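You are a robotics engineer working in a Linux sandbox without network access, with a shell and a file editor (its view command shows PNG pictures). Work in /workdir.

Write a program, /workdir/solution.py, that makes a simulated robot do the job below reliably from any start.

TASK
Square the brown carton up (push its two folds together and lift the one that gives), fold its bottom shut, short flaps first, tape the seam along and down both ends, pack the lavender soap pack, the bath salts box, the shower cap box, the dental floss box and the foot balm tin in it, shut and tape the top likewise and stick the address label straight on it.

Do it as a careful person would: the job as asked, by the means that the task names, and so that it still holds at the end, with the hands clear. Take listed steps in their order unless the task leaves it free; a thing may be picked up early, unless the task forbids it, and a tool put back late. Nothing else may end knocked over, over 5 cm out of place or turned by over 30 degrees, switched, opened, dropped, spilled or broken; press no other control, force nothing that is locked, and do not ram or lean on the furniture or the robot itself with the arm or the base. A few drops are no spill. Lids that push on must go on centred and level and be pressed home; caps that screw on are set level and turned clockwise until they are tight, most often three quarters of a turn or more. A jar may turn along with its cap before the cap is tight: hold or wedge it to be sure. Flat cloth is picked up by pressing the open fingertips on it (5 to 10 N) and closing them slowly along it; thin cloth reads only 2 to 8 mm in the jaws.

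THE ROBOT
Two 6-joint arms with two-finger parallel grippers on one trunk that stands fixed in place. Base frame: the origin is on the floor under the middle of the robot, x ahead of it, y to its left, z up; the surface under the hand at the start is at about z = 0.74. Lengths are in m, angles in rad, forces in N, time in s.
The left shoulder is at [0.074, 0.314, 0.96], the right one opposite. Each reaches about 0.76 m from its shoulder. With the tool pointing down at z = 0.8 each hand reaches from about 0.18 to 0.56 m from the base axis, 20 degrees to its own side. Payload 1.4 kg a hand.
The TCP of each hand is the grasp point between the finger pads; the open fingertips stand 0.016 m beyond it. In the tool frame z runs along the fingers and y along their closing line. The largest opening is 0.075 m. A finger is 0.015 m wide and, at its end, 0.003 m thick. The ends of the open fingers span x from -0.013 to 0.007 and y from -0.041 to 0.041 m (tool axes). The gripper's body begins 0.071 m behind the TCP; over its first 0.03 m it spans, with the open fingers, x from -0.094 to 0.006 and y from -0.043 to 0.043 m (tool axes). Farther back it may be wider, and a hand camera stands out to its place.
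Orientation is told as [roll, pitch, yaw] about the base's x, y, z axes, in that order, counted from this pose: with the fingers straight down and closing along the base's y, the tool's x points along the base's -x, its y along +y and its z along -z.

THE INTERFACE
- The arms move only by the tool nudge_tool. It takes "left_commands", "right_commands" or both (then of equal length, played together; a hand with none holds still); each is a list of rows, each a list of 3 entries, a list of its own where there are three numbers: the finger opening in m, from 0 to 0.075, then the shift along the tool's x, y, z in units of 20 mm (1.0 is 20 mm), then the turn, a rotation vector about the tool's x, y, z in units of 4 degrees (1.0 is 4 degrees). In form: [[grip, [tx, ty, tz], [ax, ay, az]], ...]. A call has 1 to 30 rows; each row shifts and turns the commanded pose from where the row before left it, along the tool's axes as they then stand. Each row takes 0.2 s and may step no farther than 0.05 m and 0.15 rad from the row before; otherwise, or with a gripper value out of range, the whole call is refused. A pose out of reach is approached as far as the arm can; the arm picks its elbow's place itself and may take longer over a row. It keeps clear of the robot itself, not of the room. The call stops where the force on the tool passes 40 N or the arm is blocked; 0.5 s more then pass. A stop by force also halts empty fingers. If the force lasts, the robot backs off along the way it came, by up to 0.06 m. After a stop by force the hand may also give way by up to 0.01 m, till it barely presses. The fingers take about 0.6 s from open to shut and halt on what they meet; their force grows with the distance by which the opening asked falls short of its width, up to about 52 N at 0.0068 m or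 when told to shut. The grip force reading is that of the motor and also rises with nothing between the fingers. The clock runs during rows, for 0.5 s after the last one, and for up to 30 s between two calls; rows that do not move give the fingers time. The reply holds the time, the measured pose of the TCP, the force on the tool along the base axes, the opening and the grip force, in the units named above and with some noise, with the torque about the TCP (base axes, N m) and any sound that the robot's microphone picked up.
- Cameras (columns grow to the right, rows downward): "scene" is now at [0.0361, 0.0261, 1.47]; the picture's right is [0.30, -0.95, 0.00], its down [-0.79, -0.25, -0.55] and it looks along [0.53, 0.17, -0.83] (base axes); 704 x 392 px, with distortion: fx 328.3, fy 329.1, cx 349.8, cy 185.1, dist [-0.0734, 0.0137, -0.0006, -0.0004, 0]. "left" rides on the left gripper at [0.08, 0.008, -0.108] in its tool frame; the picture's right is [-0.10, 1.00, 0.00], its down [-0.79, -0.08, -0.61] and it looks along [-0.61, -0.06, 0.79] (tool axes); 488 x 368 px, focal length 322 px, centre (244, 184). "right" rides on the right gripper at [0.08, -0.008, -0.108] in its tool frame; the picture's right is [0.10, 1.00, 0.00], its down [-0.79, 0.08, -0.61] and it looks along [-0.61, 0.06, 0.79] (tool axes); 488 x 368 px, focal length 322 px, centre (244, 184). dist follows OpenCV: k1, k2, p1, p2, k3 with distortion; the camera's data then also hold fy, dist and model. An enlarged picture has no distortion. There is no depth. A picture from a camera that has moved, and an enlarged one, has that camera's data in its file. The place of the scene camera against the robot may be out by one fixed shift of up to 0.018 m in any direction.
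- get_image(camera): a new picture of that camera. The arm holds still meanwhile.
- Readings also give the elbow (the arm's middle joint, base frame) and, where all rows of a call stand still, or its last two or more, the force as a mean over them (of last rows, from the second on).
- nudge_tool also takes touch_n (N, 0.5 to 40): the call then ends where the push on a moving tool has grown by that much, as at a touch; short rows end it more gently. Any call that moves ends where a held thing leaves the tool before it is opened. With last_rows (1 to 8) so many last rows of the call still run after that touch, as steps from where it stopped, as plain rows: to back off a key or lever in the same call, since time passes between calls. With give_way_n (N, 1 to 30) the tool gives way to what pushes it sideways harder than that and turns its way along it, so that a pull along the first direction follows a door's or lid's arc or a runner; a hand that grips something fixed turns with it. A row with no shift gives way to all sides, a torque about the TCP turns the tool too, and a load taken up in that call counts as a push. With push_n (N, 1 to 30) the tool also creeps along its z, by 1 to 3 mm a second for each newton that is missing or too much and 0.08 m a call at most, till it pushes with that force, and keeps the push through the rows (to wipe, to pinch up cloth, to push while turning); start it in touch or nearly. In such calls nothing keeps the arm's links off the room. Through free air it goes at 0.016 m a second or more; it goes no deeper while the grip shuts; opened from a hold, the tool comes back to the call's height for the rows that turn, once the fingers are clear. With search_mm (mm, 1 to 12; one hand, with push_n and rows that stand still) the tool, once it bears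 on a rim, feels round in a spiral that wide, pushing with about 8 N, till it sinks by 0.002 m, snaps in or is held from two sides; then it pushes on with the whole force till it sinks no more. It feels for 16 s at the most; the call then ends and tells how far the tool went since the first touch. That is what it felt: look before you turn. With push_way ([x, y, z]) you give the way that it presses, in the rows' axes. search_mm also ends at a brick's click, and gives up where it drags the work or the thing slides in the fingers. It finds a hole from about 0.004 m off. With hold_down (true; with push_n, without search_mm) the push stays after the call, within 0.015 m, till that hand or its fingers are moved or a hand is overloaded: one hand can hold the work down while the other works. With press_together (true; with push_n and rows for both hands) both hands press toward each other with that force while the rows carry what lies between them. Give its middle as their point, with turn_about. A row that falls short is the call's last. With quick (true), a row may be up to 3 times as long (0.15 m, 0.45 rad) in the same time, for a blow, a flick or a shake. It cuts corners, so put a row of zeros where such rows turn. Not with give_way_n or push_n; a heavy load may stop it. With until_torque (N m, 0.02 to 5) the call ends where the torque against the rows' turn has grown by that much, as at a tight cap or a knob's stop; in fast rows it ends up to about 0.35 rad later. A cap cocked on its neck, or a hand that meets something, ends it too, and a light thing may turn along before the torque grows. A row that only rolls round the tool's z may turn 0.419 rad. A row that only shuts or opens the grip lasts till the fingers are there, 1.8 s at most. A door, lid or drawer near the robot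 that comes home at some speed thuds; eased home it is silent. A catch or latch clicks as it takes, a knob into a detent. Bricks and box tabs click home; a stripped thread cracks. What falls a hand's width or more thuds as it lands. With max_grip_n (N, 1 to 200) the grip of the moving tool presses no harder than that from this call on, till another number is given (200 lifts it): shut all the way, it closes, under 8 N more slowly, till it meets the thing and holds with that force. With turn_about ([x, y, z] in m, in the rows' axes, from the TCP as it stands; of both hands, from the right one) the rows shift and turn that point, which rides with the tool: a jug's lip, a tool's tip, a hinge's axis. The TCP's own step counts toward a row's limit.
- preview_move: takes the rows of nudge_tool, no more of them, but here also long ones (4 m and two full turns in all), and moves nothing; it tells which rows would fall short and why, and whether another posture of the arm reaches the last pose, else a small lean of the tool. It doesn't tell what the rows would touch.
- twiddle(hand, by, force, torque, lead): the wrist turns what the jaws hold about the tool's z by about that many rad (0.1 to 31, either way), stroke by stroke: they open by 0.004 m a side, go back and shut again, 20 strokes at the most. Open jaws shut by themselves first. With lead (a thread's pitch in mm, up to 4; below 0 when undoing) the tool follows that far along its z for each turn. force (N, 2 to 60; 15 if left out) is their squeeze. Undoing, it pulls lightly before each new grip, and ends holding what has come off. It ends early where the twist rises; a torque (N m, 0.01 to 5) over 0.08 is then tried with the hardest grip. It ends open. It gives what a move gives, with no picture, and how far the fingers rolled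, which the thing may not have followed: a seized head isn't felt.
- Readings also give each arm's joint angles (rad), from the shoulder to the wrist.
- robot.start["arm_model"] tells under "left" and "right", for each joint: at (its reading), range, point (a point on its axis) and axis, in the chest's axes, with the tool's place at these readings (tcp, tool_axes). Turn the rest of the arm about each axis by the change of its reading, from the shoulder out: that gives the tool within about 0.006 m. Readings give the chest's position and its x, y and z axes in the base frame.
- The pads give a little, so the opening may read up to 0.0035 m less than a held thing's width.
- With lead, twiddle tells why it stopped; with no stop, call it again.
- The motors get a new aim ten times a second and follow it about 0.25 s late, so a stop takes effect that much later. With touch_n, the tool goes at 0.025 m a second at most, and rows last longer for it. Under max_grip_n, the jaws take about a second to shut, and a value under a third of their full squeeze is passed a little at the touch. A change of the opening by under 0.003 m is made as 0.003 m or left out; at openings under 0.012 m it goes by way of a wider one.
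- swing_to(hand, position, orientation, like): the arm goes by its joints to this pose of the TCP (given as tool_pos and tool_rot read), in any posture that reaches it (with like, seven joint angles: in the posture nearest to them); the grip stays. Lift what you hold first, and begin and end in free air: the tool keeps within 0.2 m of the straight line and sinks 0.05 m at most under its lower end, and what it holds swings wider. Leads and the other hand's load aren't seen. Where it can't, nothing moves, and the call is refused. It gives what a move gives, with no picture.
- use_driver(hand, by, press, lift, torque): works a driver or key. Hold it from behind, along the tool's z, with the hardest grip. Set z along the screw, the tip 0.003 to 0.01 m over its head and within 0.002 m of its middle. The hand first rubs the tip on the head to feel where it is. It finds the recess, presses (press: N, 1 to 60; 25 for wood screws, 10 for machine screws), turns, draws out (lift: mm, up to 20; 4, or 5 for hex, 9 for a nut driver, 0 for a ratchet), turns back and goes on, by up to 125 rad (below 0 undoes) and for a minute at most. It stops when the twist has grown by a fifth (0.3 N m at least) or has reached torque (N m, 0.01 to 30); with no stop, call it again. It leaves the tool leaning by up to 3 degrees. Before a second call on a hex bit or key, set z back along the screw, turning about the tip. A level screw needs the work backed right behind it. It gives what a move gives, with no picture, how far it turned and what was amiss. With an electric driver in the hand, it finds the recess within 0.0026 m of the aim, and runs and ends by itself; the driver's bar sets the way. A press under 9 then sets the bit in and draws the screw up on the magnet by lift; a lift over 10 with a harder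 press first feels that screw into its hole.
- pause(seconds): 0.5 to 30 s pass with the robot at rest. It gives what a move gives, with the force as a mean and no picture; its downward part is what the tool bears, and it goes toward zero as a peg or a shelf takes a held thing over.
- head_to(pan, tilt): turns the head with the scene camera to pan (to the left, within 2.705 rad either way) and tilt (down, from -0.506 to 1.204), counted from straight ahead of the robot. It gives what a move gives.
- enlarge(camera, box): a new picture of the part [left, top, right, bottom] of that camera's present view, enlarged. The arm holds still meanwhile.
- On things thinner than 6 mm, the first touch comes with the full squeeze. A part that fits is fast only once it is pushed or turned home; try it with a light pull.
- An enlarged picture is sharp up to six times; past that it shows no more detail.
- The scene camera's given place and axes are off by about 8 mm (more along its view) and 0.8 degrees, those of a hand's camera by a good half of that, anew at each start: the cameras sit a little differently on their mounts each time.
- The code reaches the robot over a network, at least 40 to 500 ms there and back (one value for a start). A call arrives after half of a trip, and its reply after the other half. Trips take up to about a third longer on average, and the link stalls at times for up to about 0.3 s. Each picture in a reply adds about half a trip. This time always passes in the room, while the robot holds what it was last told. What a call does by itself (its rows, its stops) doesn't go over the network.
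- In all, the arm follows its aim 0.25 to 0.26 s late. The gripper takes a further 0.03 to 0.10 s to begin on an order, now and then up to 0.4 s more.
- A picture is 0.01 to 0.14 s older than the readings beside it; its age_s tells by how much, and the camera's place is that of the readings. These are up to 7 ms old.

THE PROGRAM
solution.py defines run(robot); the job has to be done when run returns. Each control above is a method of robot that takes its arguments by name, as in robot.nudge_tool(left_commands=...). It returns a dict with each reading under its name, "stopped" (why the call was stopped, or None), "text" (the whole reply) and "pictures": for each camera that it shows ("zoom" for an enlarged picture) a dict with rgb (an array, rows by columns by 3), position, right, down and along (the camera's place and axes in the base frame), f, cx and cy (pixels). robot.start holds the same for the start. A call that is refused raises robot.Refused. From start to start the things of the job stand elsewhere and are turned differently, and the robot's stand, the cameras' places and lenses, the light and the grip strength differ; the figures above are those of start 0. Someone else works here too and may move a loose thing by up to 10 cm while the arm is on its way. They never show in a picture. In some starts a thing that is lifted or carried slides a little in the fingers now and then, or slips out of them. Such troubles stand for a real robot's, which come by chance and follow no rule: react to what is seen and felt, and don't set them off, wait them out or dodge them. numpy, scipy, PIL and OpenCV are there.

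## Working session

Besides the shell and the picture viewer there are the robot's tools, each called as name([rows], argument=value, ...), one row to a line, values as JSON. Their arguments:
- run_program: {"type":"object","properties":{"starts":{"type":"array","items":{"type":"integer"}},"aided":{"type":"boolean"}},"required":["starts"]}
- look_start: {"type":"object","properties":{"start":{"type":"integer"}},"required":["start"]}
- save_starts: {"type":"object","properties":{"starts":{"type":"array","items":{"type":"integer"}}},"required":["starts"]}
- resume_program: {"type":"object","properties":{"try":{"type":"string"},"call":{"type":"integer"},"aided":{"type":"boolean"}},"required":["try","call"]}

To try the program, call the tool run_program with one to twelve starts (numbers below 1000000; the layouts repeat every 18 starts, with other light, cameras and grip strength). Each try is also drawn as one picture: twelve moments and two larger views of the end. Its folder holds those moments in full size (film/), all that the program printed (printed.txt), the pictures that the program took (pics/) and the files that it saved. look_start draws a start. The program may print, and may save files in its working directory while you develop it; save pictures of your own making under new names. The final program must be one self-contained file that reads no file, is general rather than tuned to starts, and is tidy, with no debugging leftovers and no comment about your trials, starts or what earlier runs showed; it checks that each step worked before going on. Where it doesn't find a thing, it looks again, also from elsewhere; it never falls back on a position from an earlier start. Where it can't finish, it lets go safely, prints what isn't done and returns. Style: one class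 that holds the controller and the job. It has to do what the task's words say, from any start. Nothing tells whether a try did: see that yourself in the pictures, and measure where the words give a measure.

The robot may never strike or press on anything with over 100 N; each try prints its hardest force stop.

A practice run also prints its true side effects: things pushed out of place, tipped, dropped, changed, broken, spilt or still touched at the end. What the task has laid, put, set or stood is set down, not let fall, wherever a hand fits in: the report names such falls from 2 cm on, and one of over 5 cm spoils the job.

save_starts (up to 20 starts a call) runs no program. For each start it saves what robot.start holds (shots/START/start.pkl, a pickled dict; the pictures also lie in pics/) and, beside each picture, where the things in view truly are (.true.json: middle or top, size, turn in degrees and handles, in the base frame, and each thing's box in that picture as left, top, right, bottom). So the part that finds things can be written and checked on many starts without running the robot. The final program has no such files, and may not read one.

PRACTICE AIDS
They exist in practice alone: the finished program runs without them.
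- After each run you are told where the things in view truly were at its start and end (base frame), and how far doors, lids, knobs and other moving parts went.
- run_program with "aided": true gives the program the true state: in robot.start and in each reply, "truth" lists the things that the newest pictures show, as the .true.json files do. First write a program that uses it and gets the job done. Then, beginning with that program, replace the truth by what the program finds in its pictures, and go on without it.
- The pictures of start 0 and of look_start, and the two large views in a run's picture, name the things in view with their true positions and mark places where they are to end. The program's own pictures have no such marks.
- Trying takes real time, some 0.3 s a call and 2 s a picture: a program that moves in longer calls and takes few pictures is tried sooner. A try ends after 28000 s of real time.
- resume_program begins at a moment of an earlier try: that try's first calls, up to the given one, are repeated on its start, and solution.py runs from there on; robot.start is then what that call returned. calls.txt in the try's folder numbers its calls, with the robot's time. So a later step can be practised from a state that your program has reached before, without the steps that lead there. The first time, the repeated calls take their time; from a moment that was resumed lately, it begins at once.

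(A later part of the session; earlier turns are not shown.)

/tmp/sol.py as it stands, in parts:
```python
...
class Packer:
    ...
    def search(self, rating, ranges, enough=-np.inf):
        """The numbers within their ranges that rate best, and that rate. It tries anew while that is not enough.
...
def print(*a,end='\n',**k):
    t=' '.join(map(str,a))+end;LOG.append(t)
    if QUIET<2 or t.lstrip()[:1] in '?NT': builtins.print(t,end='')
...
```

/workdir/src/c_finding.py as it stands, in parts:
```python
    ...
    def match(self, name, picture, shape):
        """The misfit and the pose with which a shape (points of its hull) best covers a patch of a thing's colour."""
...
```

```bash
cd /workdir && cat src/c_vision.py
```

```text
    # ---------------------------------------------------------------- pictures

    def camera_of(self, picture, errors=None):
        """Where a picture's camera truly was, given the errors of the joints and of the mounts."""
        errors, hand = self.errors if errors is None else errors, picture['hand']
        if hand is None:
            T = picture['given']
            return pose(T[:3, 3] + errors['scene'][:3], from_rotvec(errors['scene'][3:]) @ T[:3, :3])
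        return forward(hand, picture['joints'] + errors[hand][..., :6]) @ picture['given'] @ pose(errors[hand][..., 6:9], from_rotvec(errors[hand][..., 9:]))

    def prepare(self, raw, hand):
        picture = {key: raw[key] for key in ('f', 'cx', 'cy')}
        rgb = balanced(raw['rgb'])
        picture.update(rgb=rgb, hand=hand, given=camera_pose(raw), card=card_map(rgb), warm=rgb[..., 0] - rgb[..., 2])
        if hand:
            picture['joints'] = self.joints(hand) - self.errors[hand][:6]
            picture['given'] = inv(self.read_pose(hand)) @ picture['given']
        picture['pose'] = self.camera_of(picture)
        clear = np.pad(np.ones(np.array(rgb.shape[:2]) - 2, np.float32), 1)
        for arm in HANDS:
            centres, radii = arm_balls(arm, self.joints(arm), self.state[arm + '_grip_width'], self.held[arm])
            seen = apply(inv(picture['pose']), centres)
            margin = np.where(seen[:, 2] < 0.2, 0.008 - 0.9 * radii, 0.005) if arm == hand else 0.009
            sizes = (radii + margin) * np.linalg.norm(seen, axis=1) / seen[:, 2] ** 2
            discs = project(picture, centres)[:, None] + picture['f'] * sizes[:, None, None] * ring(0, 0, 0, 1, 12)[:, :2]
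            for group in LIMBS[5 * (arm == hand):] + [[i] for i in range(LIMBS[-1][-1] + 1, len(radii))]:
                group = [i for i in group if seen[i, 2] > max(radii[i], 0.45 * np.linalg.norm(seen[i]))]
                if group:
                    hull = cv2.convexHull(np.clip(discs[group].reshape(-1, 2), -9999, 9999).astype(np.int32))
                    cv2.fillConvexPoly(clear, hull, 0)
        if hand is None:
            cv2.fillConvexPoly(clear, cv2.convexHull(project(picture, corners_of([PLATE])).astype(np.int32)), 0)
        picture['clear'] = clear
        return picture

    def hand_picture(self, hand):
        self.state.update(self.robot.get_image(camera=hand))
        return self.prepare(self.state['pictures'][hand], hand)

    def turn_head(self, pan):
        self.state.update(self.robot.head_to(pan=float(pan), tilt=1.0))
        raw = self.robot.get_image(camera='scene')['pictures']['scene']
        self.overview = self.prepare(raw, None)

    def scene_picture(self, point=None, radius=0.25):
        """An undistorted picture of the scene camera: all of it, or what lies round a point."""
        size = vec(*self.overview['rgb'].shape[1::-1])
        middle, half = size / 2, size / 2
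        if point is not None:
            distance = np.linalg.norm(point - self.overview['pose'][:3, 3])
            half = np.minimum(self.overview['f'] * radius / distance * vec(1.3, 1), half)
            middle = np.clip(project(self.overview, point), half, size - half)
        box = [int(v) for v in np.r_[middle - half, middle + half]]
        self.state.update(self.robot.enlarge(camera='scene', box=box))
        return self.prepare(self.state['pictures']['zoom'], None)

    def fit_outline(self, pictures, model, x, spread, reaches, cameras=None, first=None):
        """Fits x so that the outline of the blocks model(x) lies on the edges of card in the pictures.

        spread is the expected error of x; first may be a better x to begin with.
        Gives x and, for each picture, the share of the outline that was found.
        """
        guess, spread = np.array(x, float), np.array(spread, float)
        scaled, shares = ((guess if first is None else first) - guess) / spread, [0] * len(pictures)

        def views(x):
            return [{**p, 'pose': cameras(p, x)} for p in pictures] if cameras else pictures

        for reach in reaches:
            x = guess + scaled * spread
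            blocks, found = model(x), []
            for k, picture in enumerate(views(x)):
                numbers, points, normals, pixels = outline(picture, blocks)
                offsets, good = find_edges(picture, pixels, normals, reach)
                visible = sample(picture['clear'], pixels[:, None] + normals[:, None] * vec(-4, 4)[:, None]).min(1)
                shares[k] = (good & (np.abs(offsets) < 2)).sum() / max((visible > 0.99).sum(), 20)
                found.append([a[good] for a in (numbers, points, normals, pixels + normals * offsets[:, None])])
            width = max(1.0, reach / 4)

            def residuals(scaled):
                x = guess + scaled * spread
                frames, parts = np.array([T for T, _ in model(x)]), [scaled]
                for picture, (numbers, points, normals, targets) in zip(views(x), found):
                    world = np.einsum('nij,nj->ni', frames[numbers, :3, :3], points) + frames[numbers, :3, 3]
                    miss = ((project(picture, world) - targets) * normals).sum(1) / width
                    parts.append(0.4 * np.sign(miss) * np.sqrt(np.log1p(miss ** 2)))
                return np.concatenate(parts)

            scaled = least_squares(residuals, scaled, max_nfev=8, diff_step=None).x
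        return guess + scaled * spread, shares

    def survey(self, pictures, shift=(0.01, 0.01, 0), turn=(0, 0, 4), shear=0, flaps=0, reaches=(20, 12, 6, 3, 3)):
        """Corrects the carton's place, turn (base axes), shear and flaps, each known to within the given spread.

        Gives for each picture the share of the carton's outline that it shows.
        """
        spread = np.r_[shift, turn, shear, (np.zeros((2, 4)) + flaps).ravel()]
        free, known = spread > 0, np.r_[np.zeros(6), self.shear, self.flaps.ravel()]

        def state(x):
            full = known.copy()
            full[free] = x
            frame = pose(place(self.carton) + full[:3], from_rotvec(full[3:6] * DEG) @ self.carton[:3, :3])
            return frame, full[6], full[7:].reshape(2, 4)

        def model(x):
            frame, *shape = state(x)
            return placed(frame, carton_panels(*shape))

        x, shares = self.fit_outline(pictures, model, known[free], spread[free], reaches)
        self.carton, self.shear, self.flaps = state(x)
        print('!survey', r1(place(self.carton)), r1([yaw_of(self.carton), self.shear], 1), r1(self.flaps, 1), r1(shares, 100),'front',r1(place(self.carton@wall_frame(self.shear,0)@moved(0,-CARD/2,0))))
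        return shares

    def read_flaps(self, picture, leeway=180):
        """Corrects the upper flaps' angles by the flutes that show in their free edges. Tells of which flaps they show."""
        light, shown = np.where(picture['clear'] > 0, np.log(picture['rgb'].mean(2) + 8), np.nan), np.zeros(4, bool)
        brown = cv2.dilate(picture['card'], np.ones((5, 5)))
        for wall, expected in enumerate(self.flaps[UPPER]):
            trials, half = np.arange(-70, (70, 100)[wall % 2]), (LENGTH, WIDTH)[wall % 2] / 2 - 0.012
            points = apply(self.carton @ flap_frame(self.shear, wall, trials), vec(np.arange(-half, half, 0.001), 0, FLAP))
            edge, card = (sample(image, project(picture, points), np.nan) for image in (light, brown))
            ripple = np.abs(edge[:, :-8] + edge[:, 8:] - 2 * edge[:, 4:-4]) * card[:, 4:-4]
            away = np.abs(trials - expected)
            ripple = np.nanmedian(np.pad(ripple, ((0, 0), (0, 15))), 1) * (away < leeway) / (1 + away / 200)
            shown[wall] = ripple.max() > 0.36
            self.flaps[UPPER, wall] = trials[ripple.argmax()] if shown[wall] else expected
            print('!ripple' * (wall == 0), f'{trials[ripple.argmax()]}({ripple.max() * 100:.0f})', end='\n' * (wall == 3))
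        return shown

    def confirm(self):
        """Makes sure that the carton is still where it is thought to be. Gives the picture."""
        before, picture = self.carton, self.scene_picture(place(self.carton), 0.24)
        if self.survey([picture], (0.006, 0.006, 0), (0, 0, 3))[0] < 0.55:
            self.carton = before
            raise Trouble('the carton has been moved')
        return picture

    # ---------------------------------------------------------------- calibration

    def looking(self, hand, point, azimuth, tilt, spin, distance):
        """The tool pose from which the hand's camera sees a point above the fingers, looking in a given way."""
        camera = pose(point) @ leaning(azimuth, tilt, spin) @ moved(0, 0, TIP - distance) @ spun(X, -14)
        return camera @ inv(self.mounts[hand])

    def viewpoints(self, hand, point, count, tilt=50):
        """Well spread joint angles from which the hand's camera sees a point above the fingers."""
        draw = self.random.uniform((-130, 0, 0, 0.34), (130, tilt, 360, 0.44), (600, 4)).T
        q, margin = inverse(hand, self.looking(hand, point, *draw))
        q = q[margin > 0.15]
        q = q[self.clearance(hand, q, more=self.panels()) > 0.05]
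        chosen = [self.aim[hand]]
        while len(chosen) <= min(count, len(q)):
            chosen.append(q[np.linalg.norm((q[:, None] - chosen) * vec(2, 2, 2, 1, 1, 0.6), axis=2).min(1).argmax()])
        return sorted(chosen[1:], key=lambda one: one[5])

    def rough_errors(self, pictures, spread):
        """The further joint errors with which the carton's outline best parts card from the rest in a hand's pictures."""
        hand, panels, views = pictures[0]['hand'], self.panels(), []
        for picture in pictures:
            numbers, points, normals, _ = outline(picture, panels, 0.008)
            points = np.array([apply(panels[number][0], point) for number, point in zip(numbers, points)]).reshape(-1, 3)
            views.append((picture, np.where(picture['clear'] > 0, picture['card'], np.nan), points, normals))

        def rating(*errors):
            errors, total = np.hstack(errors), 0
            for picture, card, points, normals in views:
                camera = self.camera_of(picture, {hand: self.errors[hand] + np.pad(errors, ((0, 0), (0, 6)))})
                pixels = project({**picture, 'pose': camera}, points)
                steps = [sample(card, pixels - gap * normals, np.nan) - sample(card, pixels + gap * normals, np.nan)
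                         for gap in (3, 8, 20)]
                total += np.nansum(steps, (0, 2)) / (np.isfinite(steps).sum((0, 2)) + 30)
            return total - 0.015 * ((errors / spread) ** 2).sum(1)

        return self.search(rating, np.outer(spread, (-3, 3)))[0]

    def calibrate(self):
        """Finds the errors of the joints and of the cameras from pictures of the flat carton. Tells whether they agree."""
        middle, panels = place(self.carton), carton_panels(FLAT)
        pictures = [self.scene_picture(middle, 0.24)]
        for hand in HANDS:
            views = self.viewpoints(hand, middle, 6)
            if len(views) < 3:
                raise Trouble(f'the {hand} hand has no view of the carton')
            for q in views:
                self.travel(hand, forward(hand, q))
                pictures.append(self.hand_picture(hand))
            self.park(hand)
        pictures.append(self.scene_picture(middle, 0.24))

        def errors(x):
            return {'scene': x[3:9], 'left': x[9:21], 'right': x[21:33]}

        def model(x):
            return placed(lying(*x[:3]), panels)

        guess = np.r_[middle[:2], yaw_of(self.carton), np.zeros(30)]
        first = np.concatenate([guess[:3], self.errors['scene']] + [
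            self.errors[hand] + np.r_[self.rough_errors([p for p in pictures if p['hand'] == hand], ARM_ERRORS[:6]), np.zeros(6)]
            for hand in HANDS])
        x, shares = self.fit_outline(pictures, model, guess, np.r_[0.03, 0.03, 3, [0.008] * 6, ARM_ERRORS, ARM_ERRORS],
                                     (24, 16, 10, 6, 4, 3), lambda p, x: self.camera_of(p, errors(x)), first)
        print('!cal', r1(shares, 100), r1(x[:2]), round(x[2], 1), r1(x[3:]))
        for hand in HANDS:
            self.aim[hand] = self.aim[hand] + errors(x)[hand][:6] - self.errors[hand][:6]
        self.carton, self.errors = lying(*x[:3]), errors(x)
        self.overview['pose'] = self.camera_of(self.overview)
        agreeing = [picture['hand'] for picture, share in zip(pictures, shares) if share > 0.6]
        return agreeing.count(None) == 2 and min(map(agreeing.count, HANDS)) >= 3

    def park(self, *hands):
        for hand in hands:
            rest = moved(0.25, 0.42 * SIDE[hand], 1.0) @ leaning(25 * SIDE[hand], 5)
            if np.linalg.norm(place(self.aimed(hand)) - place(rest)) > 0.02:
                self.travel(hand, rest)
                self.synchronise(hand)

    def look_over(self, flaps=4, shear=3):
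        """Takes both arms out of the view and finds the standing carton anew: near where it was, else anywhere.

        Its flaps and its shear may have changed by about so many degrees, and shut flaps may have sprung open.
        """
        def survey(spread):
            return self.survey([picture], (0.012, 0.012, 0), (0, 0, 5), shear, spread * (self.flaps < 75) * [[1], [0]],
                               (30, 20, 12, 6, 3, 3))[0]

        self.park(*HANDS)
        before, foot, shut = (self.carton, self.shear, self.flaps), flat_pose(*self.carton[:2, 3], 0), self.is_shut()
        shape = apply(inv(foot), corners_of(self.panels()))
        for attempt in range(3):
            picture = self.scene_picture(place(self.carton), 0.24 + 0.06 * attempt)
            T = self.locate('carton', picture, shape) if attempt else foot
            if T is not None:
                self.carton = flat_pose(*T[:2, 3], wrap(yaw_of(T), 180)) @ inv(foot) @ self.carton
                survey(flaps)
                shown = self.read_flaps(picture)
                if shut and (attempt == 2 or shown[::2].any()):
                    self.flaps[UPPER, ::2] = 55
                share = survey(np.where(shown, 1.5, flaps))
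                self.read_flaps(picture)
                self.rep('seen',0)
                if share > 0.7:
                    return
            print('?look again', self.misfit)
            self.carton, self.shear, self.flaps = before
        raise Trouble('the carton does not stand as it should')
```

```bash
cd /workdir && cat src/d_square.py
```

```text
    # ---------------------------------------------------------------- squaring the carton up

    def panels(self):
        return [] if self.carton is None else placed(self.carton, carton_panels(self.shear, self.flaps))

    def under_hinge(self):
        """The table under the middle of the flat carton's back flap's hinge: y away from its edge, z up."""
        middle = place(self.carton @ flap_frame(FLAT, BACK, 0))
        return flat_pose(*middle[:2], yaw_of(self.carton))

    def slide(self, goal, period, top, reach):
        """Both hands press on the carton's top, within a reach of its middle, and slide it as near as can be to a goal."""
        start, (middle, half) = (*self.carton[:2, 3], yaw_of(self.carton)), self.hull()
        foot = inv(flat_pose(*start))
        walls = placed(foot, self.panels()[:4])

        def ways(counts, x, y, turn, bow_x, bow_y, *presses):
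            keys = [start, start, ((start[0] + x) / 2 + bow_x, (start[1] + y) / 2 + bow_y, start[2] + turn / 2),
                    (x, y, start[2] + turn)]
            feet = flat_pose(*glide(keys, counts))
            return feet, {hand: feet @ moved(along, across, top) @ leaning(*lean)
                          for hand, (along, across, *lean) in zip(HANDS, (presses[:5], presses[5:]))}

        def rating(x, y, turn, *choice):
            feet, poses = ways((2, 2, 2), x, y, turn, *choice)
            feet = joined(feet, feet[:, -1:])
            poses = {hand: raised(joined(way, way[:, -1:]), vec(0.04, 0, 0, 0, 0, 0, 0.04)) for hand, way in poses.items()}
            options = dict(push=-SLIDING * Z, opening=0, more=placed(feet, walls[:4 * (top > 0.05)]))
            room = np.min([self.rate('left', poses['left'], other=inverse('right', poses['right'])[0], **options),
                           self.rate('right', poses['right'], other=False, **options),
                           self.berth(feet[:, 2:-1] @ foot @ self.carton @ middle, half) + 0.018], 0)
            miss = (np.hypot(x - goal[0], y - goal[1]) + 0.002 * np.abs(wrap(start[2] + turn - goal[2], period))
                    + 0.2 * np.hypot(*choice[:2]))
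            narrow = np.maximum(1.4 * reach[0] - np.abs(choice[2] - choice[7]), 0)
            return np.minimum(room, 0.012) - (0.05 * miss + 0.05 * narrow + 2e-5 * (choice[5] + choice[10]))[:, 0]

        press = [(-reach[0], reach[0]), (-reach[1], reach[1]), (-180, 180), (0, 35), (-180, 180)]
        near = vec(*goal[:2], wrap(goal[2] - start[2], period), 0, 0)[:, None] + np.outer((0.08, 0.1, 25, 0.08, 0.08), (-1, 1))
        choice, rate = self.search(rating, list(near) + press * 2, 0.005)
        print('!slide', np.round(choice, 2), r1([rate]))
        self.demand(rate + 0.01, 'slide the carton')
        if np.hypot(*(choice[:2] - start[:2])) + 0.002 * abs(choice[2]) < 0.012:
            return
        feet, poses = ways((1, 9, 9), *choice)
        for hand in HANDS:
            self.travel(hand, raised(poses[hand][0], 0.04), 0)
        self.play({hand: self.steps(hand, raised(poses[hand][0], vec(0.025, 0.012, 0.004, 0))) for hand in HANDS})
        pushes = {hand: SLIDING * (0.3 * unit(np.diff(place(way), axis=0, prepend=place(way[:1]) + Z)) - Z)
                  for hand, way in poses.items()}
        self.play({hand: self.steps(hand, joined(way, way[-1], way[-1]), push=np.r_[pushes[hand], [-SLIDING * Z] * 2])
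                   for hand, way in poses.items()})
        self.play({hand: self.steps(hand, raised(poses[hand][-1], vec(0, 0.015, 0.04))) for hand in HANDS})
        self.carton = feet[-1] @ foot @ self.carton

    def find_flat(self):
        self.park(*HANDS)
        self.things['carton'] = self.carton
        self.find('carton')
        self.survey([self.scene_picture(place(self.carton), 0.24)])

    def pinch(self, along, side, skew, roll, opening=0.071):
        """The tool with one fingertip at the back flap's hinge, rolled about that hinge."""
        rolled = self.under_hinge() @ moved(0, 0, 0.008) @ spun(-X, roll) @ moved(along, -0.0052, 0.0036 - 0.04 * along)
        return rolled @ spun(X, 7) @ leaning(90 + 90 * np.sign(side), skew) @ pose(Z * TIP - contact(side, opening))

    def plan_pinch(self):
        """The numbers of the pinch that rolls the farthest, and whether it has room and rolls far enough."""
        def rating(along, side, skew, roll):
            room = self.rate('right', self.pinch(along, side, skew, roll * vec(0, 0.5, 1)), push=-PINCH_PRESS * Z, opening=OPEN)
            return np.minimum(room - 0.008, 0) * 1e4 + (roll + 8 * np.sign(side) - 0.3 * np.abs(skew - wish))[:, 0]

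        wish = self.random.uniform(10, 30) if self.failures else 25
        choice, rate = self.search(rating, [(-0.01, 0.055), (-1, 1), (0, 30), (25, 60)])
        print('!pinch', r1(choice[0]), r1([*choice[1:], rate], 1))
        return choice, rate > 47

    def raise_flap(self):
        """Pinches the back flap between a fingertip at its hinge and one at its edge, and bends it up."""
        along, side, skew, roll = self.plan_pinch()[0]
        pinch = partial(self.pinch, along, side, skew)
        press = np.r_[-PINCH_PRESS * Z, contact(side, 0.071)]
        self.travel('right', raised(pinch(0, OPEN), 0.025), OPEN)
        self.glance('right')
        for _ in range(5):
            start = pinch(0, OPEN)
            self.follow('right', raised(start, vec(0.018, 0.011, 0.006, 0.003, 0.001, 0)), OPEN)
            self.move('right', start, push=np.r_[-PINCH_PRESS * Z, contact(side, OPEN)])
            self.follow('right', [pinch(0)] * 3, 0.056, press, max_grip_n=PINCH_GRIP)
            width = self.state['right_grip_width']
            self.rep('pinch',0)
            if 0.0645 < width < 0.0735:
                break
            self.follow('right', raised(start, vec(0, 0, 0.01, 0.02)), OPEN)
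            self.carton = pose((0.069 - width if width > 0.059 else -0.009) * self.under_hinge()[:3, 1]) @ self.carton
        else:
            raise Trouble('the fingers do not find the edge of the flap')
        self.play({'right': [step for angle in np.r_[np.linspace(3, roll, int(roll / 3)), [roll] * 10] for step in
                             self.steps('right', [pinch(angle)],
                                        push=np.r_[press, -self.under_hinge()[:3, 0] * angle / 150])]})
        self.rep('roll',0)
        self.move('right', self.aimed('right'), opening=OPEN, max_grip_n=200)
        self.move('right', raised(pinch(0.6 * roll, OPEN), 0.035))
        self.park('right')
        if not self.flap_is_up(rest_after(roll - 3), 13):
            raise Trouble('the back flap has not come up')

    def flap_is_up(self, angle, leeway):
        """Tells whether the flat carton's back flap stands up by about an angle, and notes how far."""
        picture = self.confirm()
        self.flaps[UPPER, BACK] = -angle
        shown = self.read_flaps(picture, leeway)[BACK]
        self.flaps *= shown & (np.arange(4) == BACK)
        return shown

    def scoop(self, along, side, skew, lean):
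        """The tool at the raised back flap for a given opening, and the depth to which it takes the flap."""
        rest = -self.flaps[UPPER, BACK] * DEG
        edge = vec(-FLAP * np.cos(rest) - 0.002, 0.0087 + FLAP * np.sin(rest))
        lowest = 0.0105 + 0.008 * np.abs(np.sin(skew * DEG))
        depth = np.minimum((edge[1] - lowest) / np.cos(lean * DEG), 0.03)
        frame = self.under_hinge() @ moved(-along, *edge) @ spun(X, lean)

        def tool(opening, short=0.0, above=0.0):
            return frame @ moved(0, opening / 2 - short, above - depth) @ leaning(90 + 90 * np.sign(side), skew)

        return tool, depth

    def holds(self, values, grips):
        """The carton's frame and the hands' poses for values of (x, y, yaw, tilt, lift, shear, front, back flap)."""
        carton, shear = standing(*values[:5]), values[5]
        return carton, {hand: carton @ flap_frame(shear, wall, values[6 + wall // 2]) @ grips[hand]
                        for hand, wall in (('left', FRONT), ('right', BACK))}

    def plan_squaring(self):
        """Chooses the two grips and the way of the carton from lying flat to standing, bent well past square."""
        lying_at = [*place(self.carton)[:2], yaw_of(self.carton), 0, 0, FLAT, 0]

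        def layout(along, side, skew, lean, left_along, left_side, left_skew, x, y, yaw, tilt, peak, turn, more, splay,
                   end_x, end_y, back):
            tool, depth = self.scoop(along, side, skew, lean)
            grips = {'right': flap_grip(along, depth, -side, skew),
                     'left': flap_grip(left_along, 0.026, left_side, left_skew)}
            keys = [lying_at + [lean - 90], lying_at + [-peak], lying_at + [-rest_after(peak)],
                    [x, y, yaw, tilt, 0, FLAT, 0, -rest_after(peak)],
                    [(2 * x + end_x) / 3, (2 * y + end_y) / 3, yaw + turn, 90, 0.015, 50, -splay, -splay],
                    [end_x, end_y, yaw + turn + more, 90, 0.015, OVERBEND, -splay, -splay],
                    [end_x, end_y, yaw + turn + more + back, 90, 0.01, 90, -splay, -splay]]
            return tool, grips, keys

        def rating(*choice):
            tool, grips, keys = layout(*choice)
            values = glide(keys, (1, 1, 3, 2, 2, 1))
            carton, poses = self.holds(values, grips)
            flaps = placed(carton, carton_panels(values[5], [[values[6], 0, values[7], 0], [0] * 4])[4:8])
            left, right, away = poses['left'][:, 4:], inverse('right', poses['right'][:, 4:])[0], moved(0, 0, -0.05)
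            rooms = np.minimum(0.014, [
                self.rate('right', tool(0.05, 0.009, vec(0, 0.045)), opening=0.05, other=False) + 0.004,
                self.rate('right', poses['right'], (), opening=0, other=False, more=flaps[:2] + flaps[3:]) + 0.004,
                self.rate('left', left, (), opening=0, other=right, more=[(T[:, 4:], half) for T, half in flaps[1:]]),
                self.rate('left', left[:, :1] @ away, (), opening=0.045, other=right[:, :1],
                          more=[(T[:, 4:5], half) for T, half in flaps[1:]]),
                *(inverse(hand, poses[hand][:, -1] @ away)[1] / 10 for hand in HANDS),
                self.free_space(carton_points(carton[:, 2:], values[5][:, 2:])) - 0.01,
                self.on_table(carton_points(carton[:, -1:], 90.0)).min((-1, -2)) - 0.005])
            return 0.7 * rooms.min(0) + 0.3 * rooms.mean(0)

        self.opening['right'] = 0
        y, least_lean = self.carton[1, 3], max(20, 57 + self.flaps[UPPER, BACK])
        choice, rate = self.search(rating, [(-0.085, -0.02), (-1, 1), (-30, 30), (least_lean, 60),
                                            (0.045, 0.09), (-1, 1), (-25, 25), (0.3, 0.5), (y - 0.12, y + 0.12),
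                                            (-160, -40), (40, 70), (70, 90), (-70, 20), (-110, 0), (0, 20),
                                            (0.32, 0.52), (-0.2, 0.1), (-30, 60)], 0.0139)
        self.opening['right'] = OPEN
        print('!plan', r1(choice[[0, 4, 7, 8, 15, 16]]), r1(choice[[1, 5]] > 0, 1), r1(choice[[2, 3, 6, 9, 10, 11, 12, 13, 14, 17]], 1), r1([rate]))
        self.demand(rate - 0.003, 'square the carton up')
        return layout(*choice)

    def shear_now(self, grips):
        """The shear that follows from where the two hands hold the front and the back flap."""
        front, back = (self.tool(hand) @ inv(grips[hand]) for hand in HANDS)
        across, along = place(back) - place(front), unit(front[:3, 0] - back[:3, 0])
        return np.arctan2(np.linalg.norm(np.cross(across, along)), across @ along) / DEG

    def carry(self, values, grips, effort=0.0):
        """Both hands carry the carton through values (see holds) and shear it with an effort in N."""
        carton, poses = self.holds(values, grips)
        way = (carton @ spun(Z, values[5]))[:, :3, 1] * np.reshape(effort, (-1, 1))
        steps = {hand: [self.steps(hand, [T], push=np.r_[-SIDE[hand] * force + 0.5 * Z, 0, 0, FLAP - 0.01])[0]
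                        for T, force in zip(poses[hand], way)] for hand in HANDS}
        self.carton = carton[-1]
        self.play(steps)

    def grip_seen(self, hand, wall):
        """How a hand holds an upper flap, by the carton's surveyed pose."""
        T = inv(self.carton @ flap_frame(self.shear, wall, self.flaps[UPPER, wall])) @ self.tool(hand)
        side, (along, _, height) = np.sign(T[0, 0]), apply(T, Z * TIP)
        skew = np.arctan2(-side * T[0, 2], -T[2, 2]) / DEG
        print('!grip', hand, r1([along, _, FLAP - height]), r1([side, skew], 1))
        return flap_grip(along, FLAP - height, side, skew)

    def join_in(self, grips):
        """The left hand takes the front flap of the carton that the right one holds up."""
        def goal():
            return self.carton @ flap_frame(FLAT, FRONT, 0) @ grips['left']

        self.travel('left', goal() @ moved(0, 0, -0.065), 0.045)
        for _ in range(3):
            pictures = [self.scene_picture(place(self.carton), 0.24), self.hand_picture('left')]
            shares = self.survey(pictures, (0.01,) * 3, (4, 4, 3), 0, [[0, 0, 5, 0], [0] * 4], (30, 20, 12, 6, 3, 3))
            self.rep('tilt',0)
            if min(shares) > 0.4:
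                grips['right'] = self.grip_seen('right', BACK)
                self.follow('left', goal() @ moved(0, 0, np.linspace(-0.045, 0, 7)))
                self.grip('left', 0)
                if self.has_flap('left'):
                    return
                self.grip('left', 0.045)
                self.move('left', goal() @ moved(0, 0, -0.065), 0.012)
        raise Trouble('the left hand does not get the front flap')

    def square_up(self):
        """Raises the back flap, lifts the carton by it, and opens it with both hands till it stays square."""
        self.shear, self.flaps = FLAT, np.zeros((2, 4))
        self.find_flat()
        for attempt in range(2):
            x, y, _ = place(self.under_hinge())
            handy = 0.35 < x < 0.49 and -0.3 < y < -0.05 and -118 < yaw_of(self.carton) < -68
            if handy and self.plan_pinch()[1] and (attempt or self.failures % 3 < 2):
                break
            self.slide((0.45, -0.1, -90 + 10 * attempt), 360, 0.007, (0.16, 0.04))
            self.find_flat()
        if not (self.failures and self.flap_is_up(38, 20)):
            self.raise_flap()
        self.rep('up',0)
        tool, grips, keys = self.plan_squaring()
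        self.travel('right', tool(0.05, 0.009, 0.045), 0.05)
        self.follow('right', tool(0.05, *glide([(0.009, 0.045), (0.009, 0), (0, 0)], (6, 3))))
        self.play({'right': [self.steps('right', [tool(opening)], opening)[0] for opening in (0.042, 0.034, 0.026)]})
        self.move('right', tool(0.018), opening=0)
        self.move('right', self.holds(glide([keys[0]] * 2, [1]), grips)[1]['right'][0], 0.008)
        self.check_flap('right')
        _, poses = self.holds(glide(keys[:3], (6, 6)), grips)
        hinge, shares = place(inv(grips['right']) @ moved(grips['right'][0, 3], 0, 0)), vec(5, 7, 9, 10, 10, 10, 8, 6, 4, 2, 1, 0)
        pushes = np.array([np.r_[-0.8 * share * Z, hinge, -0.04 * share * self.carton[:3, 0]] for share in shares])
        self.follow('right', poses['right'][:6], push=pushes[:6])
        self.robot.pause(seconds=4)
        self.rep('bent',0.24)
        self.follow('right', poses['right'][6:], push=pushes[6:])
        carton, poses = self.holds(glide(keys[2:4], [16]), grips)
        self.follow('right', poses['right'], push=np.r_[0.5 * Z, 0, 0, 0.06])
        self.carton, self.flaps[UPPER, BACK] = carton[-1], keys[3][7]
        try:
            self.join_in(grips)
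        except Trouble:
            self.park('left')
            self.follow('right', poses['right'][::-1], push=np.r_[0.5 * Z, 0, 0, 0.06])
            self.carton = lying(*keys[0][:3])
            raise
        self.carry(glide(keys[3:5], [12]), grips, np.linspace(1, 2.5, 12))
        self.carry(glide(keys[4:6], [16]), grips, np.linspace(2.5, 4.5, 16))
        self.robot.pause(seconds=10)
        self.rep(round(self.shear_now(grips)))
        down = keys[6][:4] + [-0.004] + keys[6][5:]
        self.carry(glide(keys[5:] + [down], (14, 3)), grips, np.r_[np.linspace(4, 0, 8), [0] * 9])
        self.rep(round(self.shear_now(grips)),0)
        self.play({hand: self.steps(hand, joined(*[self.aimed(hand)] * 3), 0.04) for hand in HANDS})
        self.play({hand: self.steps(hand, self.aimed(hand) @ moved(0, 0, np.linspace(-0.01, -0.05, 5))) for hand in HANDS})
        self.carton, self.shear = standing(*down[:3]), 90.0
        self.flaps[UPPER] = (-5, 0, -28, 0)
        self.look_over((3, 2, 8, 2), 8)
```

```bash
cd /workdir && cat > /tmp/sh.py <<'E'
import re,glob,sys
for d in sorted(glob.glob('runs/1[01]*_start*')+glob.glob('runs/120_start*')):
    try: L=open(d+'/log.txt').read().split('\n')
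    except: continue
    on=False;out=[]
    for l in L:
        if l.startswith('tilt '): on=True
        if l.startswith('# 4'): break
        if not on: continue
        m=re.match(r'!survey \[\S+\] \[(-?\d+),(-?\d+)\]',l)
        if m:
            if not out or out[-1]!=m.group(2): out.append(m.group(2))
        elif l.startswith('!drag'): out.append('D')
        elif re.match(r'\d+ l\[',l):
            m=re.search(r'LW=([\d.]+)',l); out.append('<%s:%s>'%(l.split()[0],m.group(1) if m else '90'))
        elif re.match(r'\[-?\d+,-?\d+\] l',l) and not any(o.startswith('F') for o in out):
            m=re.search(r'LW=([\d.]+)',l); out.append('F:%s'%(m.group(1) if m else '90'))
    if out: print(d[5:],' '.join(out[:24]))
E
python3 /tmp/sh.py
```

```text
102_start10 <138:135> <94:93.3> D D
102_start11 <137:135> <95:90> D
102_start12 <137:135> <94:93.6> D
102_start13 <139:135> <94:90> D
102_start15 <141:135> <99:90> D
102_start16 <140:135> <98:95.7> D
102_start17 <138:135> <95:90> D D
102_start2 <141:135> <99:97.5> D
102_start8 <139:135> <94:90> D
102_start9 <139:135> <92:90> D
110_start14 <139:135> <94:90> D
110_start15 <139:135> <98:90> D
110_start2 <141:135> <95:90> D
110_start36 <139:135> <96:90> D
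110_start37 <138:135> <98:90> D D
110_start39 <141:135> <96:90> D
110_start40 <139:135> <97:95.1> D
110_start41 <139:135> <97:95.3> D
110_start43 <140:135> <96:94.5> D
110_start46 <137:135> <93:90> D
110_start53 <139:135> <91:90> D D
110_start9 <138:135> <95:90> D
117_start13 <137:135> <94:90> D
117_start14 <139:135> <97:94.6> D
117_start37 <140:135> <98:90> D D
117_start41 <140:135> <101:101.1> D
117_start46 <140:135> <93:90> D
117_start57 <139:135> <95:90> D
117_start58 <138:135> <95:90> D D
117_start62 <137:135> <96:95.1> D
117_start65 <140:135> <98:94.2> D
117_start66 <138:135> <95:90> D
120_start67 <140:135> <96:90> D
120_start69 <138:135> <95:90> D
120_start70 <138:135> <96:96.3> D
120_start71 <138:135> <91:90> D
120_start72 <139:135> <97:95.5> D
120_start74 <138:135> <96:93.7> D
120_start75 <139:135> <96:90> D
120_start77 <138:135> <96:94.8> D
120_start79 <140:135> <96:90> D
120_start80 <139:135> <94:90> D D D
120_start81 <139:135> <94:93.1> D
120_start82 <140:135> <93:90> D D
```

```bash
cd /workdir && sed -i 's/m=re.match(r.!survey .*/m=re.match(r"!survey \\[[^\\]]+\\] \\[\\s*(-?\\d+),?\\s*(-?\\d+)\\]",l)/; s/re.match(r.\\\[-?\\d+,-?\\d+\\\] l.,l)/re.match(r"\\[-?\\d+,? *-?\\d+\\] l",l)/' /tmp/sh.py && grep -m3 '^!survey' runs/120_start80/log.txt; grep -n -m2 'LW=53' runs/120_start80/log.txt; python3 /tmp/sh.py; cat src/x_dev.py
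```

```text
!survey [521, -113, 746] [6, 2] [0, 0, 0, 0, 0, 0, 0, 0] [99] front [446, -121, 742]
!survey [478, -122, 746] [-77, 2] [0, 0, 0, 0, 0, 0, 0, 0] [99] front [461, -49, 742]
!survey [466, -119, 746] [-79, 2] [0, 0, 0, 0, 0, 0, 0, 0] [99] front [452, -45, 742]
111:[32, 27] l[-87,-7,89]F[-1,0,0]w61.6 r[90,3,94]F[3,0,1]w61.6 BBF=-39.5 C[315,-73,866]y-58t90 FBF=-3 LBF=8.3 LW=53.2 RBF=8.4 RW=53.2 
102_start10 <138:135> <94:93.3> 91 D 88 D 88 F:90 88
102_start11 <137:135> <95:90> 89 D 86 F:85.8 87
102_start12 <137:135> <94:93.6> 88 D 87 86 F:85.9 88
102_start13 <139:135> <94:90> 91 D 91 F:90 90
102_start15 <141:135> <99:90> 91 D 91 F:90 90
102_start16 <140:135> <98:95.7> 93 D 92 93 F:90 90
102_start17 <138:135> <95:90> 92 D 88 D 87 86 F:86.5 87
102_start2 <141:135> <99:97.5> 90 D 89 F:90 89
102_start8 <139:135> <94:90> 92 D 91 F:90 90 89
102_start9 <139:135> <92:90> 91 D 90 F:90 90
110_start14 <139:135> <94:90> 89 D 88 F:90 88
110_start15 <139:135> <98:90> 90 D 87 86 F:86 88
110_start2 <141:135> <95:90> 90 89 D 88 F:90 88
110_start36 <139:135> <96:90> 91 D 89 F:90 89
110_start37 <138:135> <98:90> 94 D 90 D 87 F:86.6 87
110_start39 <141:135> <96:90> 93 92 D 90 F:90 89
110_start40 <139:135> <97:95.1> 92 D 91 F:90 90
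110_start41 <139:135> <97:95.3> 94 93 D 91 F:90 90
110_start43 <140:135> <96:94.5> 93 D 89 F:90 89
110_start46 <137:135> <93:90> 91 D 91 F:90 89
110_start53 <139:135> <91:90> 90 D 85 D 86 85 F:85.2 88
110_start9 <138:135> <95:90> 93 D 89 F:90 89
117_start13 <137:135> <94:90> 91 D 91 F:90 90
117_start14 <139:135> <97:94.6> 93 D 88 F:90 89
117_start37 2 <140:135> <98:90> 90 D 89 D 87 F:86 87 88
117_start41 <140:135> <101:101.1> 92 93 D 87 F:90 87 88
117_start46 <140:135> <93:90> 91 D 89 F:90 89
117_start53 2
117_start57 <139:135> <95:90> 91 D 90 F:90 89
117_start58 <138:135> <95:90> 89 D 87 D 86 F:86 87
117_start62 <137:135> <96:95.1> 92 D 91 F:90 90
117_start65 <140:135> <98:94.2> 89 D 88 F:90 88
117_start66 <138:135> <95:90> 93 92 D 90 F:90 89
120_start67 <140:135> <96:90> 91 D 91 F:90 90
120_start69 <138:135> <95:90> 88 87 D 86 F:86.5 87
120_start70 <138:135> <96:96.3> 91 D 90 F:90 90
120_start71 <138:135> <91:90> 88 D 86 F:86 87
120_start72 <139:135> <97:95.5> 90 D 89 F:90 89
120_start74 <138:135> <96:93.7> 88 D 88 F:90 88
120_start75 <139:135> <96:90> 92 D 90 F:90 89
120_start77 <138:135> <96:94.8> 93 D 91 F:90 90
120_start79 <140:135> <96:90> 94 D 90 F:90 89
120_start80 <139:135> <94:90> 92 D 83 D 83 D 83 F:53.2 84 85 83 86 78 83 78 79 83
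120_start81 <139:135> <94:93.1> 91 D 89 F:90 89
120_start82 <140:135> <93:90> 91 D 88 D 87 F:90 88
    # dev helpers
    def truth(s,name):
        for t in s.state.get('truth',[]):
            if t['name']==name: return t
    def dfound(s,name,p):
        t=s.truth({'carton':'brown carton','gun':'blue tape gun','label':'address label'}.get(name,name));F=s.things[name];e=''
        if t:
            G=flat_pose(*t['centre'][:2],t['yaw']);G=G@moved(.075,0,0) if name=='carton' else G@spun(Z,90) if name=='label' else G
            e=r1(place(F)[:2]-place(G)[:2])+[round(wrap(yaw_of(F)-yaw_of(G),180 if name in GOODS else 360))]
        print('found',name.split()[0],(p['hand'] or 's')[0],r1(F[:2,3])+[round(yaw_of(F))],e,round(s.misfit*1e3))
    def dstep(s,n,name):
        if n<getattr(s,'dfirst',0): return True
        if n>LAST: raise Stop()
        s.dfirst=n;s.dn=0
        if n: s.dsave('s%d'%n)
        print('\n#',n,name,'t=%d'%s.state['clock'],'cpu=%d'%time.process_time())
    def dtrouble(s,t):
        import traceback
        print('? step',s.dfirst,str(t)[:150],*[f'{f.name}:{f.lineno}' for f in traceback.extract_tb(t.__traceback__)[1:]][:4]);s.dn+=1
        if s.overview is not None: s.scene_picture()
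        if s.dn>=TRIES: raise Stop()
    def angles(s):
        out=[]
        for t in s.state.get('truth',[]):
            if 'now' in t and abs(t['now'])>=3 and abs(t['now']-90)>=3 and 'back wall' not in t['name']: out.append(''.join(w[0] for w in t['name'].split()[2:]).upper()+'=%g'%t['now'])
            if t['name']=='brown carton': out.append(f"C{r1(t['centre'])}y{t['yaw']:g}t{t['tilt']}".replace(' ',''))
        return ' '.join(sorted(out))
    def dsave(s,tag):
        d={k:v for k,v in s.__dict__.items() if k not in('robot','state')}
        d['overview']={k:(v if k in('f','cx','cy','pose','given','hand') else np.zeros((392,704,0))) for k,v in d['overview'].items()}
        s.state.update(s.robot.pause(seconds=.5));d['_clock']=s.state['clock']
        pickle.dump(d,open(tag+'.pkl','wb'))
    def dcheck(s):
        (c,r),(d,t)=[arm_balls(h,inverse(h,s.command[h])[0],s.opening[h]) for h in HANDS]
        g=ball_gap(c,r,d,t)
        m=min(inverse(h,s.command[h])[1] for h in HANDS)
        p=min((block_distance(o,a[4:])-b[4:]).min() for o in s.room['robot'] for a,b in((c,r),(d,t)))
        f=sys._getframe()
        while f.f_back and f.f_code.co_name in('dcheck','play','move','follow'):f=f.f_back
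        if g<.012 or m<.012 or p<.008: print('!cmdgap',r1([g,m,p]),f.f_code.co_name,f.f_lineno)
    def dwatch(s):
        W=s.__dict__.setdefault('dw',{});f=sys._getframe(2);names=[]
        while f and f.f_code.co_name not in('work','go','run'):
            if f.f_code.co_name not in('play','move','follow','<lambda>'): names.append(f'{f.f_code.co_name}:{f.f_lineno}')
            f=f.f_back
        who=' '.join(names[:3]);[print('?said',l[:110],who) for l in s.state['text'].split('\n') if l and not l.startswith(('clock','left_','right_','left joints','right joints','chest','head pan','heard','truth','(','stops so far')) and not s.state['stopped']];mine=[c[0] for c in s.carried.values() if c]
        for t in s.state.get('truth',[]):
            n=t['name']
            if 'centre' not in t or 'now' in t or 'inside' in n or 'plug' in n: continue
            v=np.r_[np.array(t['centre'])*1e3,t.get('yaw',0),t.get('tilt',0)];d=v-W.setdefault(n,v);d[3]=wrap(d[3])
            if np.abs(d).max()>3:
                W[n]=v
                busy=any(w.split(':')[0] in('tip_over','carry','drag','slide_flat','square_up') for w in names[:2]) and not who.startswith('travel')
                if any(m in n for m in mine) or busy and ('carton' in n or n in s.packed): continue
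                print('MOVED',n,r1(d,1),who)
    def dheld(s,name):
        t,c=s.truth(name),s.truth('brown carton')
        if t and c:
            mine=s.tool('left')@inv(s.carried['left'][1])@moved(0,0,s.sizes[name][2]/2);front=s.carton@wall_frame(90.,0)@moved(0,-CARD/2,0)
            print('!held err',r1((np.array(t['centre'])-c['centre']-place(mine)+place(front))@floor_of(s.carton)[:3,:3]))
    def dload(s):
        import base64
        s.load=dict.fromkeys(HANDS);s.stands=[];s.bearing=0;s.sizes=dict(GOODS);s.trims={h:np.zeros(6) for h in HANDS};s.__dict__.update(pickle.loads(base64.b64decode(STATE)))
        if 'gun_home' in s.__dict__: s.homes={'gun':s.gun_home}
    def rollrep(s,S):
        L=s.tool('right')@inv(TAPING);g,c=s.truth('blue tape gun'),s.truth('brown carton');e=[]
        if g and c and g.get('handles'):
            a,b=unit(L[:3,:3]@vec(-.093,-.0174,0)),unit(np.array(g['handles'][0])-g['centre']);R=from_rotvec(np.cross(a,b))@L[:3,:3]
            P=np.array(g['centre'])+R@(ROLLER-vec(0,0,.029));C=s.carton.copy();C=pose(R=spun(Z,wrap(c['yaw']-yaw_of(C),180))[:3,:3]@C[:3,:3])
            C[:3,3]=np.array(c['centre'])-place(C@wall_frame(90.,0)@moved(0,-CARD/2,0));St=C@inv(s.carton)@S
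            e=['T',*r1(apply(inv(St),P)),'a',*r1((St[:3,:3].T@R[:,2])[[0,2]]/DEG,1),'g',*r1(np.cross(a,b)@L[:3,:3]/DEG,1)[1:]]
        print('[',*r1(s.roller(S)),'t',*r1(s.rolling[7:]),*e,s.state.get('text','').partition('heard:')[2].split('\n')[0],end=']')
    def rep(s,t,w=.22,P=None,C=None):
        C=s.carton if C is None else C
        if w: s.scene_picture(place(C) if P is None else P,w)
        print(t,*[f"{h[0]}{r1(apply(inv(C),s.tip(h)))}F{r1(s.force(h)@C[:3,:3],1)}w{s.state[h+'_grip_width']*1e3:.1f}".replace(' ','') for h in HANDS],s.angles(),s.state['stopped'][:60] if s.state.get('stopped') else '')

import pickle,json,time,sys,builtins
LOG=[]
def print(*a,end='\n',**k):
    t=' '.join(map(str,a))+end;LOG.append(t)
    if QUIET<2 or t.lstrip()[:1] in '?NT': builtins.print(t,end='')
QUIET=0
LAST,TRIES=99,4
class Stop(Exception): pass
def go(robot):
    s=resume(robot) if 'STATE' in globals() else Packer(robot)
    try: s.work()
    except Stop: pass
    finally: open('log.txt','w').write(''.join(LOG))
    return s
np.set_printoptions(precision=4,suppress=True,linewidth=170)
def r1(a,k=1e3): return [int(round(float(x)*k)) for x in np.ravel(a)]
def resume(robot):
    s=Packer.__new__(Packer);s.robot=robot;s.state=dict(robot.start);s.random=np.random.default_rng(0);s.dload();return s
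```

```bash
cd /workdir; grep -n 'FOLD_FORCE\|FOLD_OPENING\|OVERBEND\|FOLDING_RANGES\|HOLD_DOWN\|HOLD_OPENING\|GRIP_DEPTH =\|DRAG_GRIPS =\|^LENGTH\|^HINGE\|^FLAP' src/a_head.py; grep -n -A12 '^def folder\|^def short_hinge\|^def rest_after\|^def wall_frame\|^def corner_grip\|^def flap_grip\|^def off_flap\|^def pressing' src/a_head.py
```

```text
268:LENGTH, WIDTH, CARD, FLAP = 0.22, 0.15, 0.0035, 0.076
269:HINGE, SLOT, FLAT = (0.0503, 0.0461), 0.003, 2.0
270:OVERBEND, SLIDING, PINCH_PRESS, PINCH_GRIP = 135.0, 8.0, 23.0, 15
271:TOUCH, FOLD_FORCE, FOLD_OPENING, GRIP_DEPTH = 0.057, 3.7, 0.062, 0.027
272:FOLDING_RANGES = [(52, 65), (12, 32)] * 2
378:DRAG_GRIPS = vec(*np.meshgrid(np.linspace(-0.08, 0.08, 7), (-1, 1), np.linspace(*SKEWS, 8))).reshape(-1, 3)
406:SHUTTING, HOLD_DOWN, HOLD_OPENING, LEAST_CREASE = 17.0, 13.0, 0.04, 33
415:    return surface @ moved(x, y, 0.001 + HOLD_OPENING / 2 * np.abs(T[..., 2, 1])) @ T
277:def wall_frame(shear, wall):
278-    """The middle of a wall's inner face: x along the wall, y inward."""
279-    if wall % 2:
280-        return spun(Z, 90 * wall - 90) @ moved(LENGTH / 2, 0, 0) @ spun(Z, shear)
281-    return spun(Z, 90 * wall) @ pose(-WIDTH / 2 * vec(np.cos(shear * DEG), np.sin(shear * DEG), 0))
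282-
283-
284-def flap_frame(shear, wall, angle, end=UPPER):
285-    """The middle of a flap's hinge: x along it, z toward the flap's edge. The angle counts inward."""
286-    return wall_frame(shear, wall) @ spun(Y, 180 * end) @ moved(0, -CARD / 2, HINGE[wall % 2]) @ spun(-X, angle)
287-
288-
289-def carton_panels(shear, flaps=np.zeros((2, 4))):
--
337:def short_hinge(carton, hand):
338-    """The frame of the upright short flap on a hand's side."""
339-    return carton @ spun(Z, 180 * (carton[..., 1, 0] * SIDE[hand] < 0)) @ flap_frame(90.0, RIGHT, 0.0)
340-
341-
342:def folder(carton, hand, angle, first_tilt, last_tilt, gap=0.0):
343-    """The short flap on a hand's side at an angle, and the tool with both fingertips on its back."""
344-    hinge = short_hinge(carton, hand)
345-    tilt = first_tilt + (last_tilt - first_tilt) * np.clip((angle - 85) / 60, 0, 1)
346-    point = place(spun(-X, angle) @ moved(0, -0.008 - gap, TOUCH))
347-    return hinge @ spun(-X, angle), hinge @ pose(point) @ leaning(90, tilt) @ moved(0.003, 0, 0.006)
348-
349-
350-def glide(keys, counts):
351-    """Values that go straight from each key (a list of numbers) to the next, in so many steps."""
352-    keys = [vec(*key) for key in keys]
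353-    keys = [key[None] if key.ndim == 1 else key for key in keys]
354-    keys = np.broadcast_arrays(*keys)
--
359:def rest_after(peak):
360-    """The angle that a flap keeps after it was bent to a peak."""
361-    return 0.68 * peak - 9.5
362-
363-
364:def flap_grip(along, depth, side, skew):
365-    """The tool in a flap's frame, with the fingertips so deep over its edge. side's sign puts the camera."""
366-    return moved(along, 0, FLAP - depth) @ leaning(90 + 90 * np.sign(side), skew)
367-
368-
369:def off_flap(skew, distance=0.05):
370-    """The shift that takes a tool, which leans along a flap, straight off its edge."""
371-    return moved(-distance * np.sin(skew * DEG), 0, -distance * np.cos(skew * DEG))
372-
373-
374-# How far the hand may lean along a flap before its body meets the flap's edge.
375-SKEWS = (-26, 63)
376-# The grips by which the carton can be dragged: a hand, a long wall, and the place, side and skew on its flap.
377-DRAGGERS = [(hand, wall) for hand in HANDS for wall in (FRONT, BACK)]
378-DRAG_GRIPS = vec(*np.meshgrid(np.linspace(-0.08, 0.08, 7), (-1, 1), np.linspace(*SKEWS, 8))).reshape(-1, 3)
379-
380-
381-def placed(T, blocks):
--
412:def pressing(surface, x, y, *lean):
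413-    """The half open tool with its lower fingertip on a level surface."""
414-    T = leaning(*lean)
415-    return surface @ moved(x, y, 0.001 + HOLD_OPENING / 2 * np.abs(T[..., 2, 1])) @ T
416-
417-
418-def lifted(T, times=1):
419-    """A tool pose drawn back along the fingers and upward."""
420-    return raised(T @ moved(0, 0, -0.018 * times), 0.012 * times)
421-
422-
423-def around(grasp):
424-    """The poses from which a hand comes to a grasp, and to which it lifts what it has taken."""
--
433:def corner_grip(wall, end, height, tilt):
434-    """The tool at one end of a long flap, reaching in through the slot between the flaps."""
435-    return flap_frame(90.0, wall, 0.0) @ flap_grip(end * CORNER_GRIP, height, end, 180 - tilt)
436-
437-
438-def roller_push(seam, along, upward):
439-    force = np.multiply(seam[..., :3, 0], along[..., None]) + upward[..., None] * Z
440-    return np.concatenate(np.broadcast_arrays(force, apply(inv(TAPING), ROLLER)), -1)
441-
442-
443-def counter_push(seam, along, down):
444-    """The push of the hand that holds the carton down while the roller pushes it along."""
445-    return -0.5 * seam[..., :3, 0] * along[..., None] - down * Z
```

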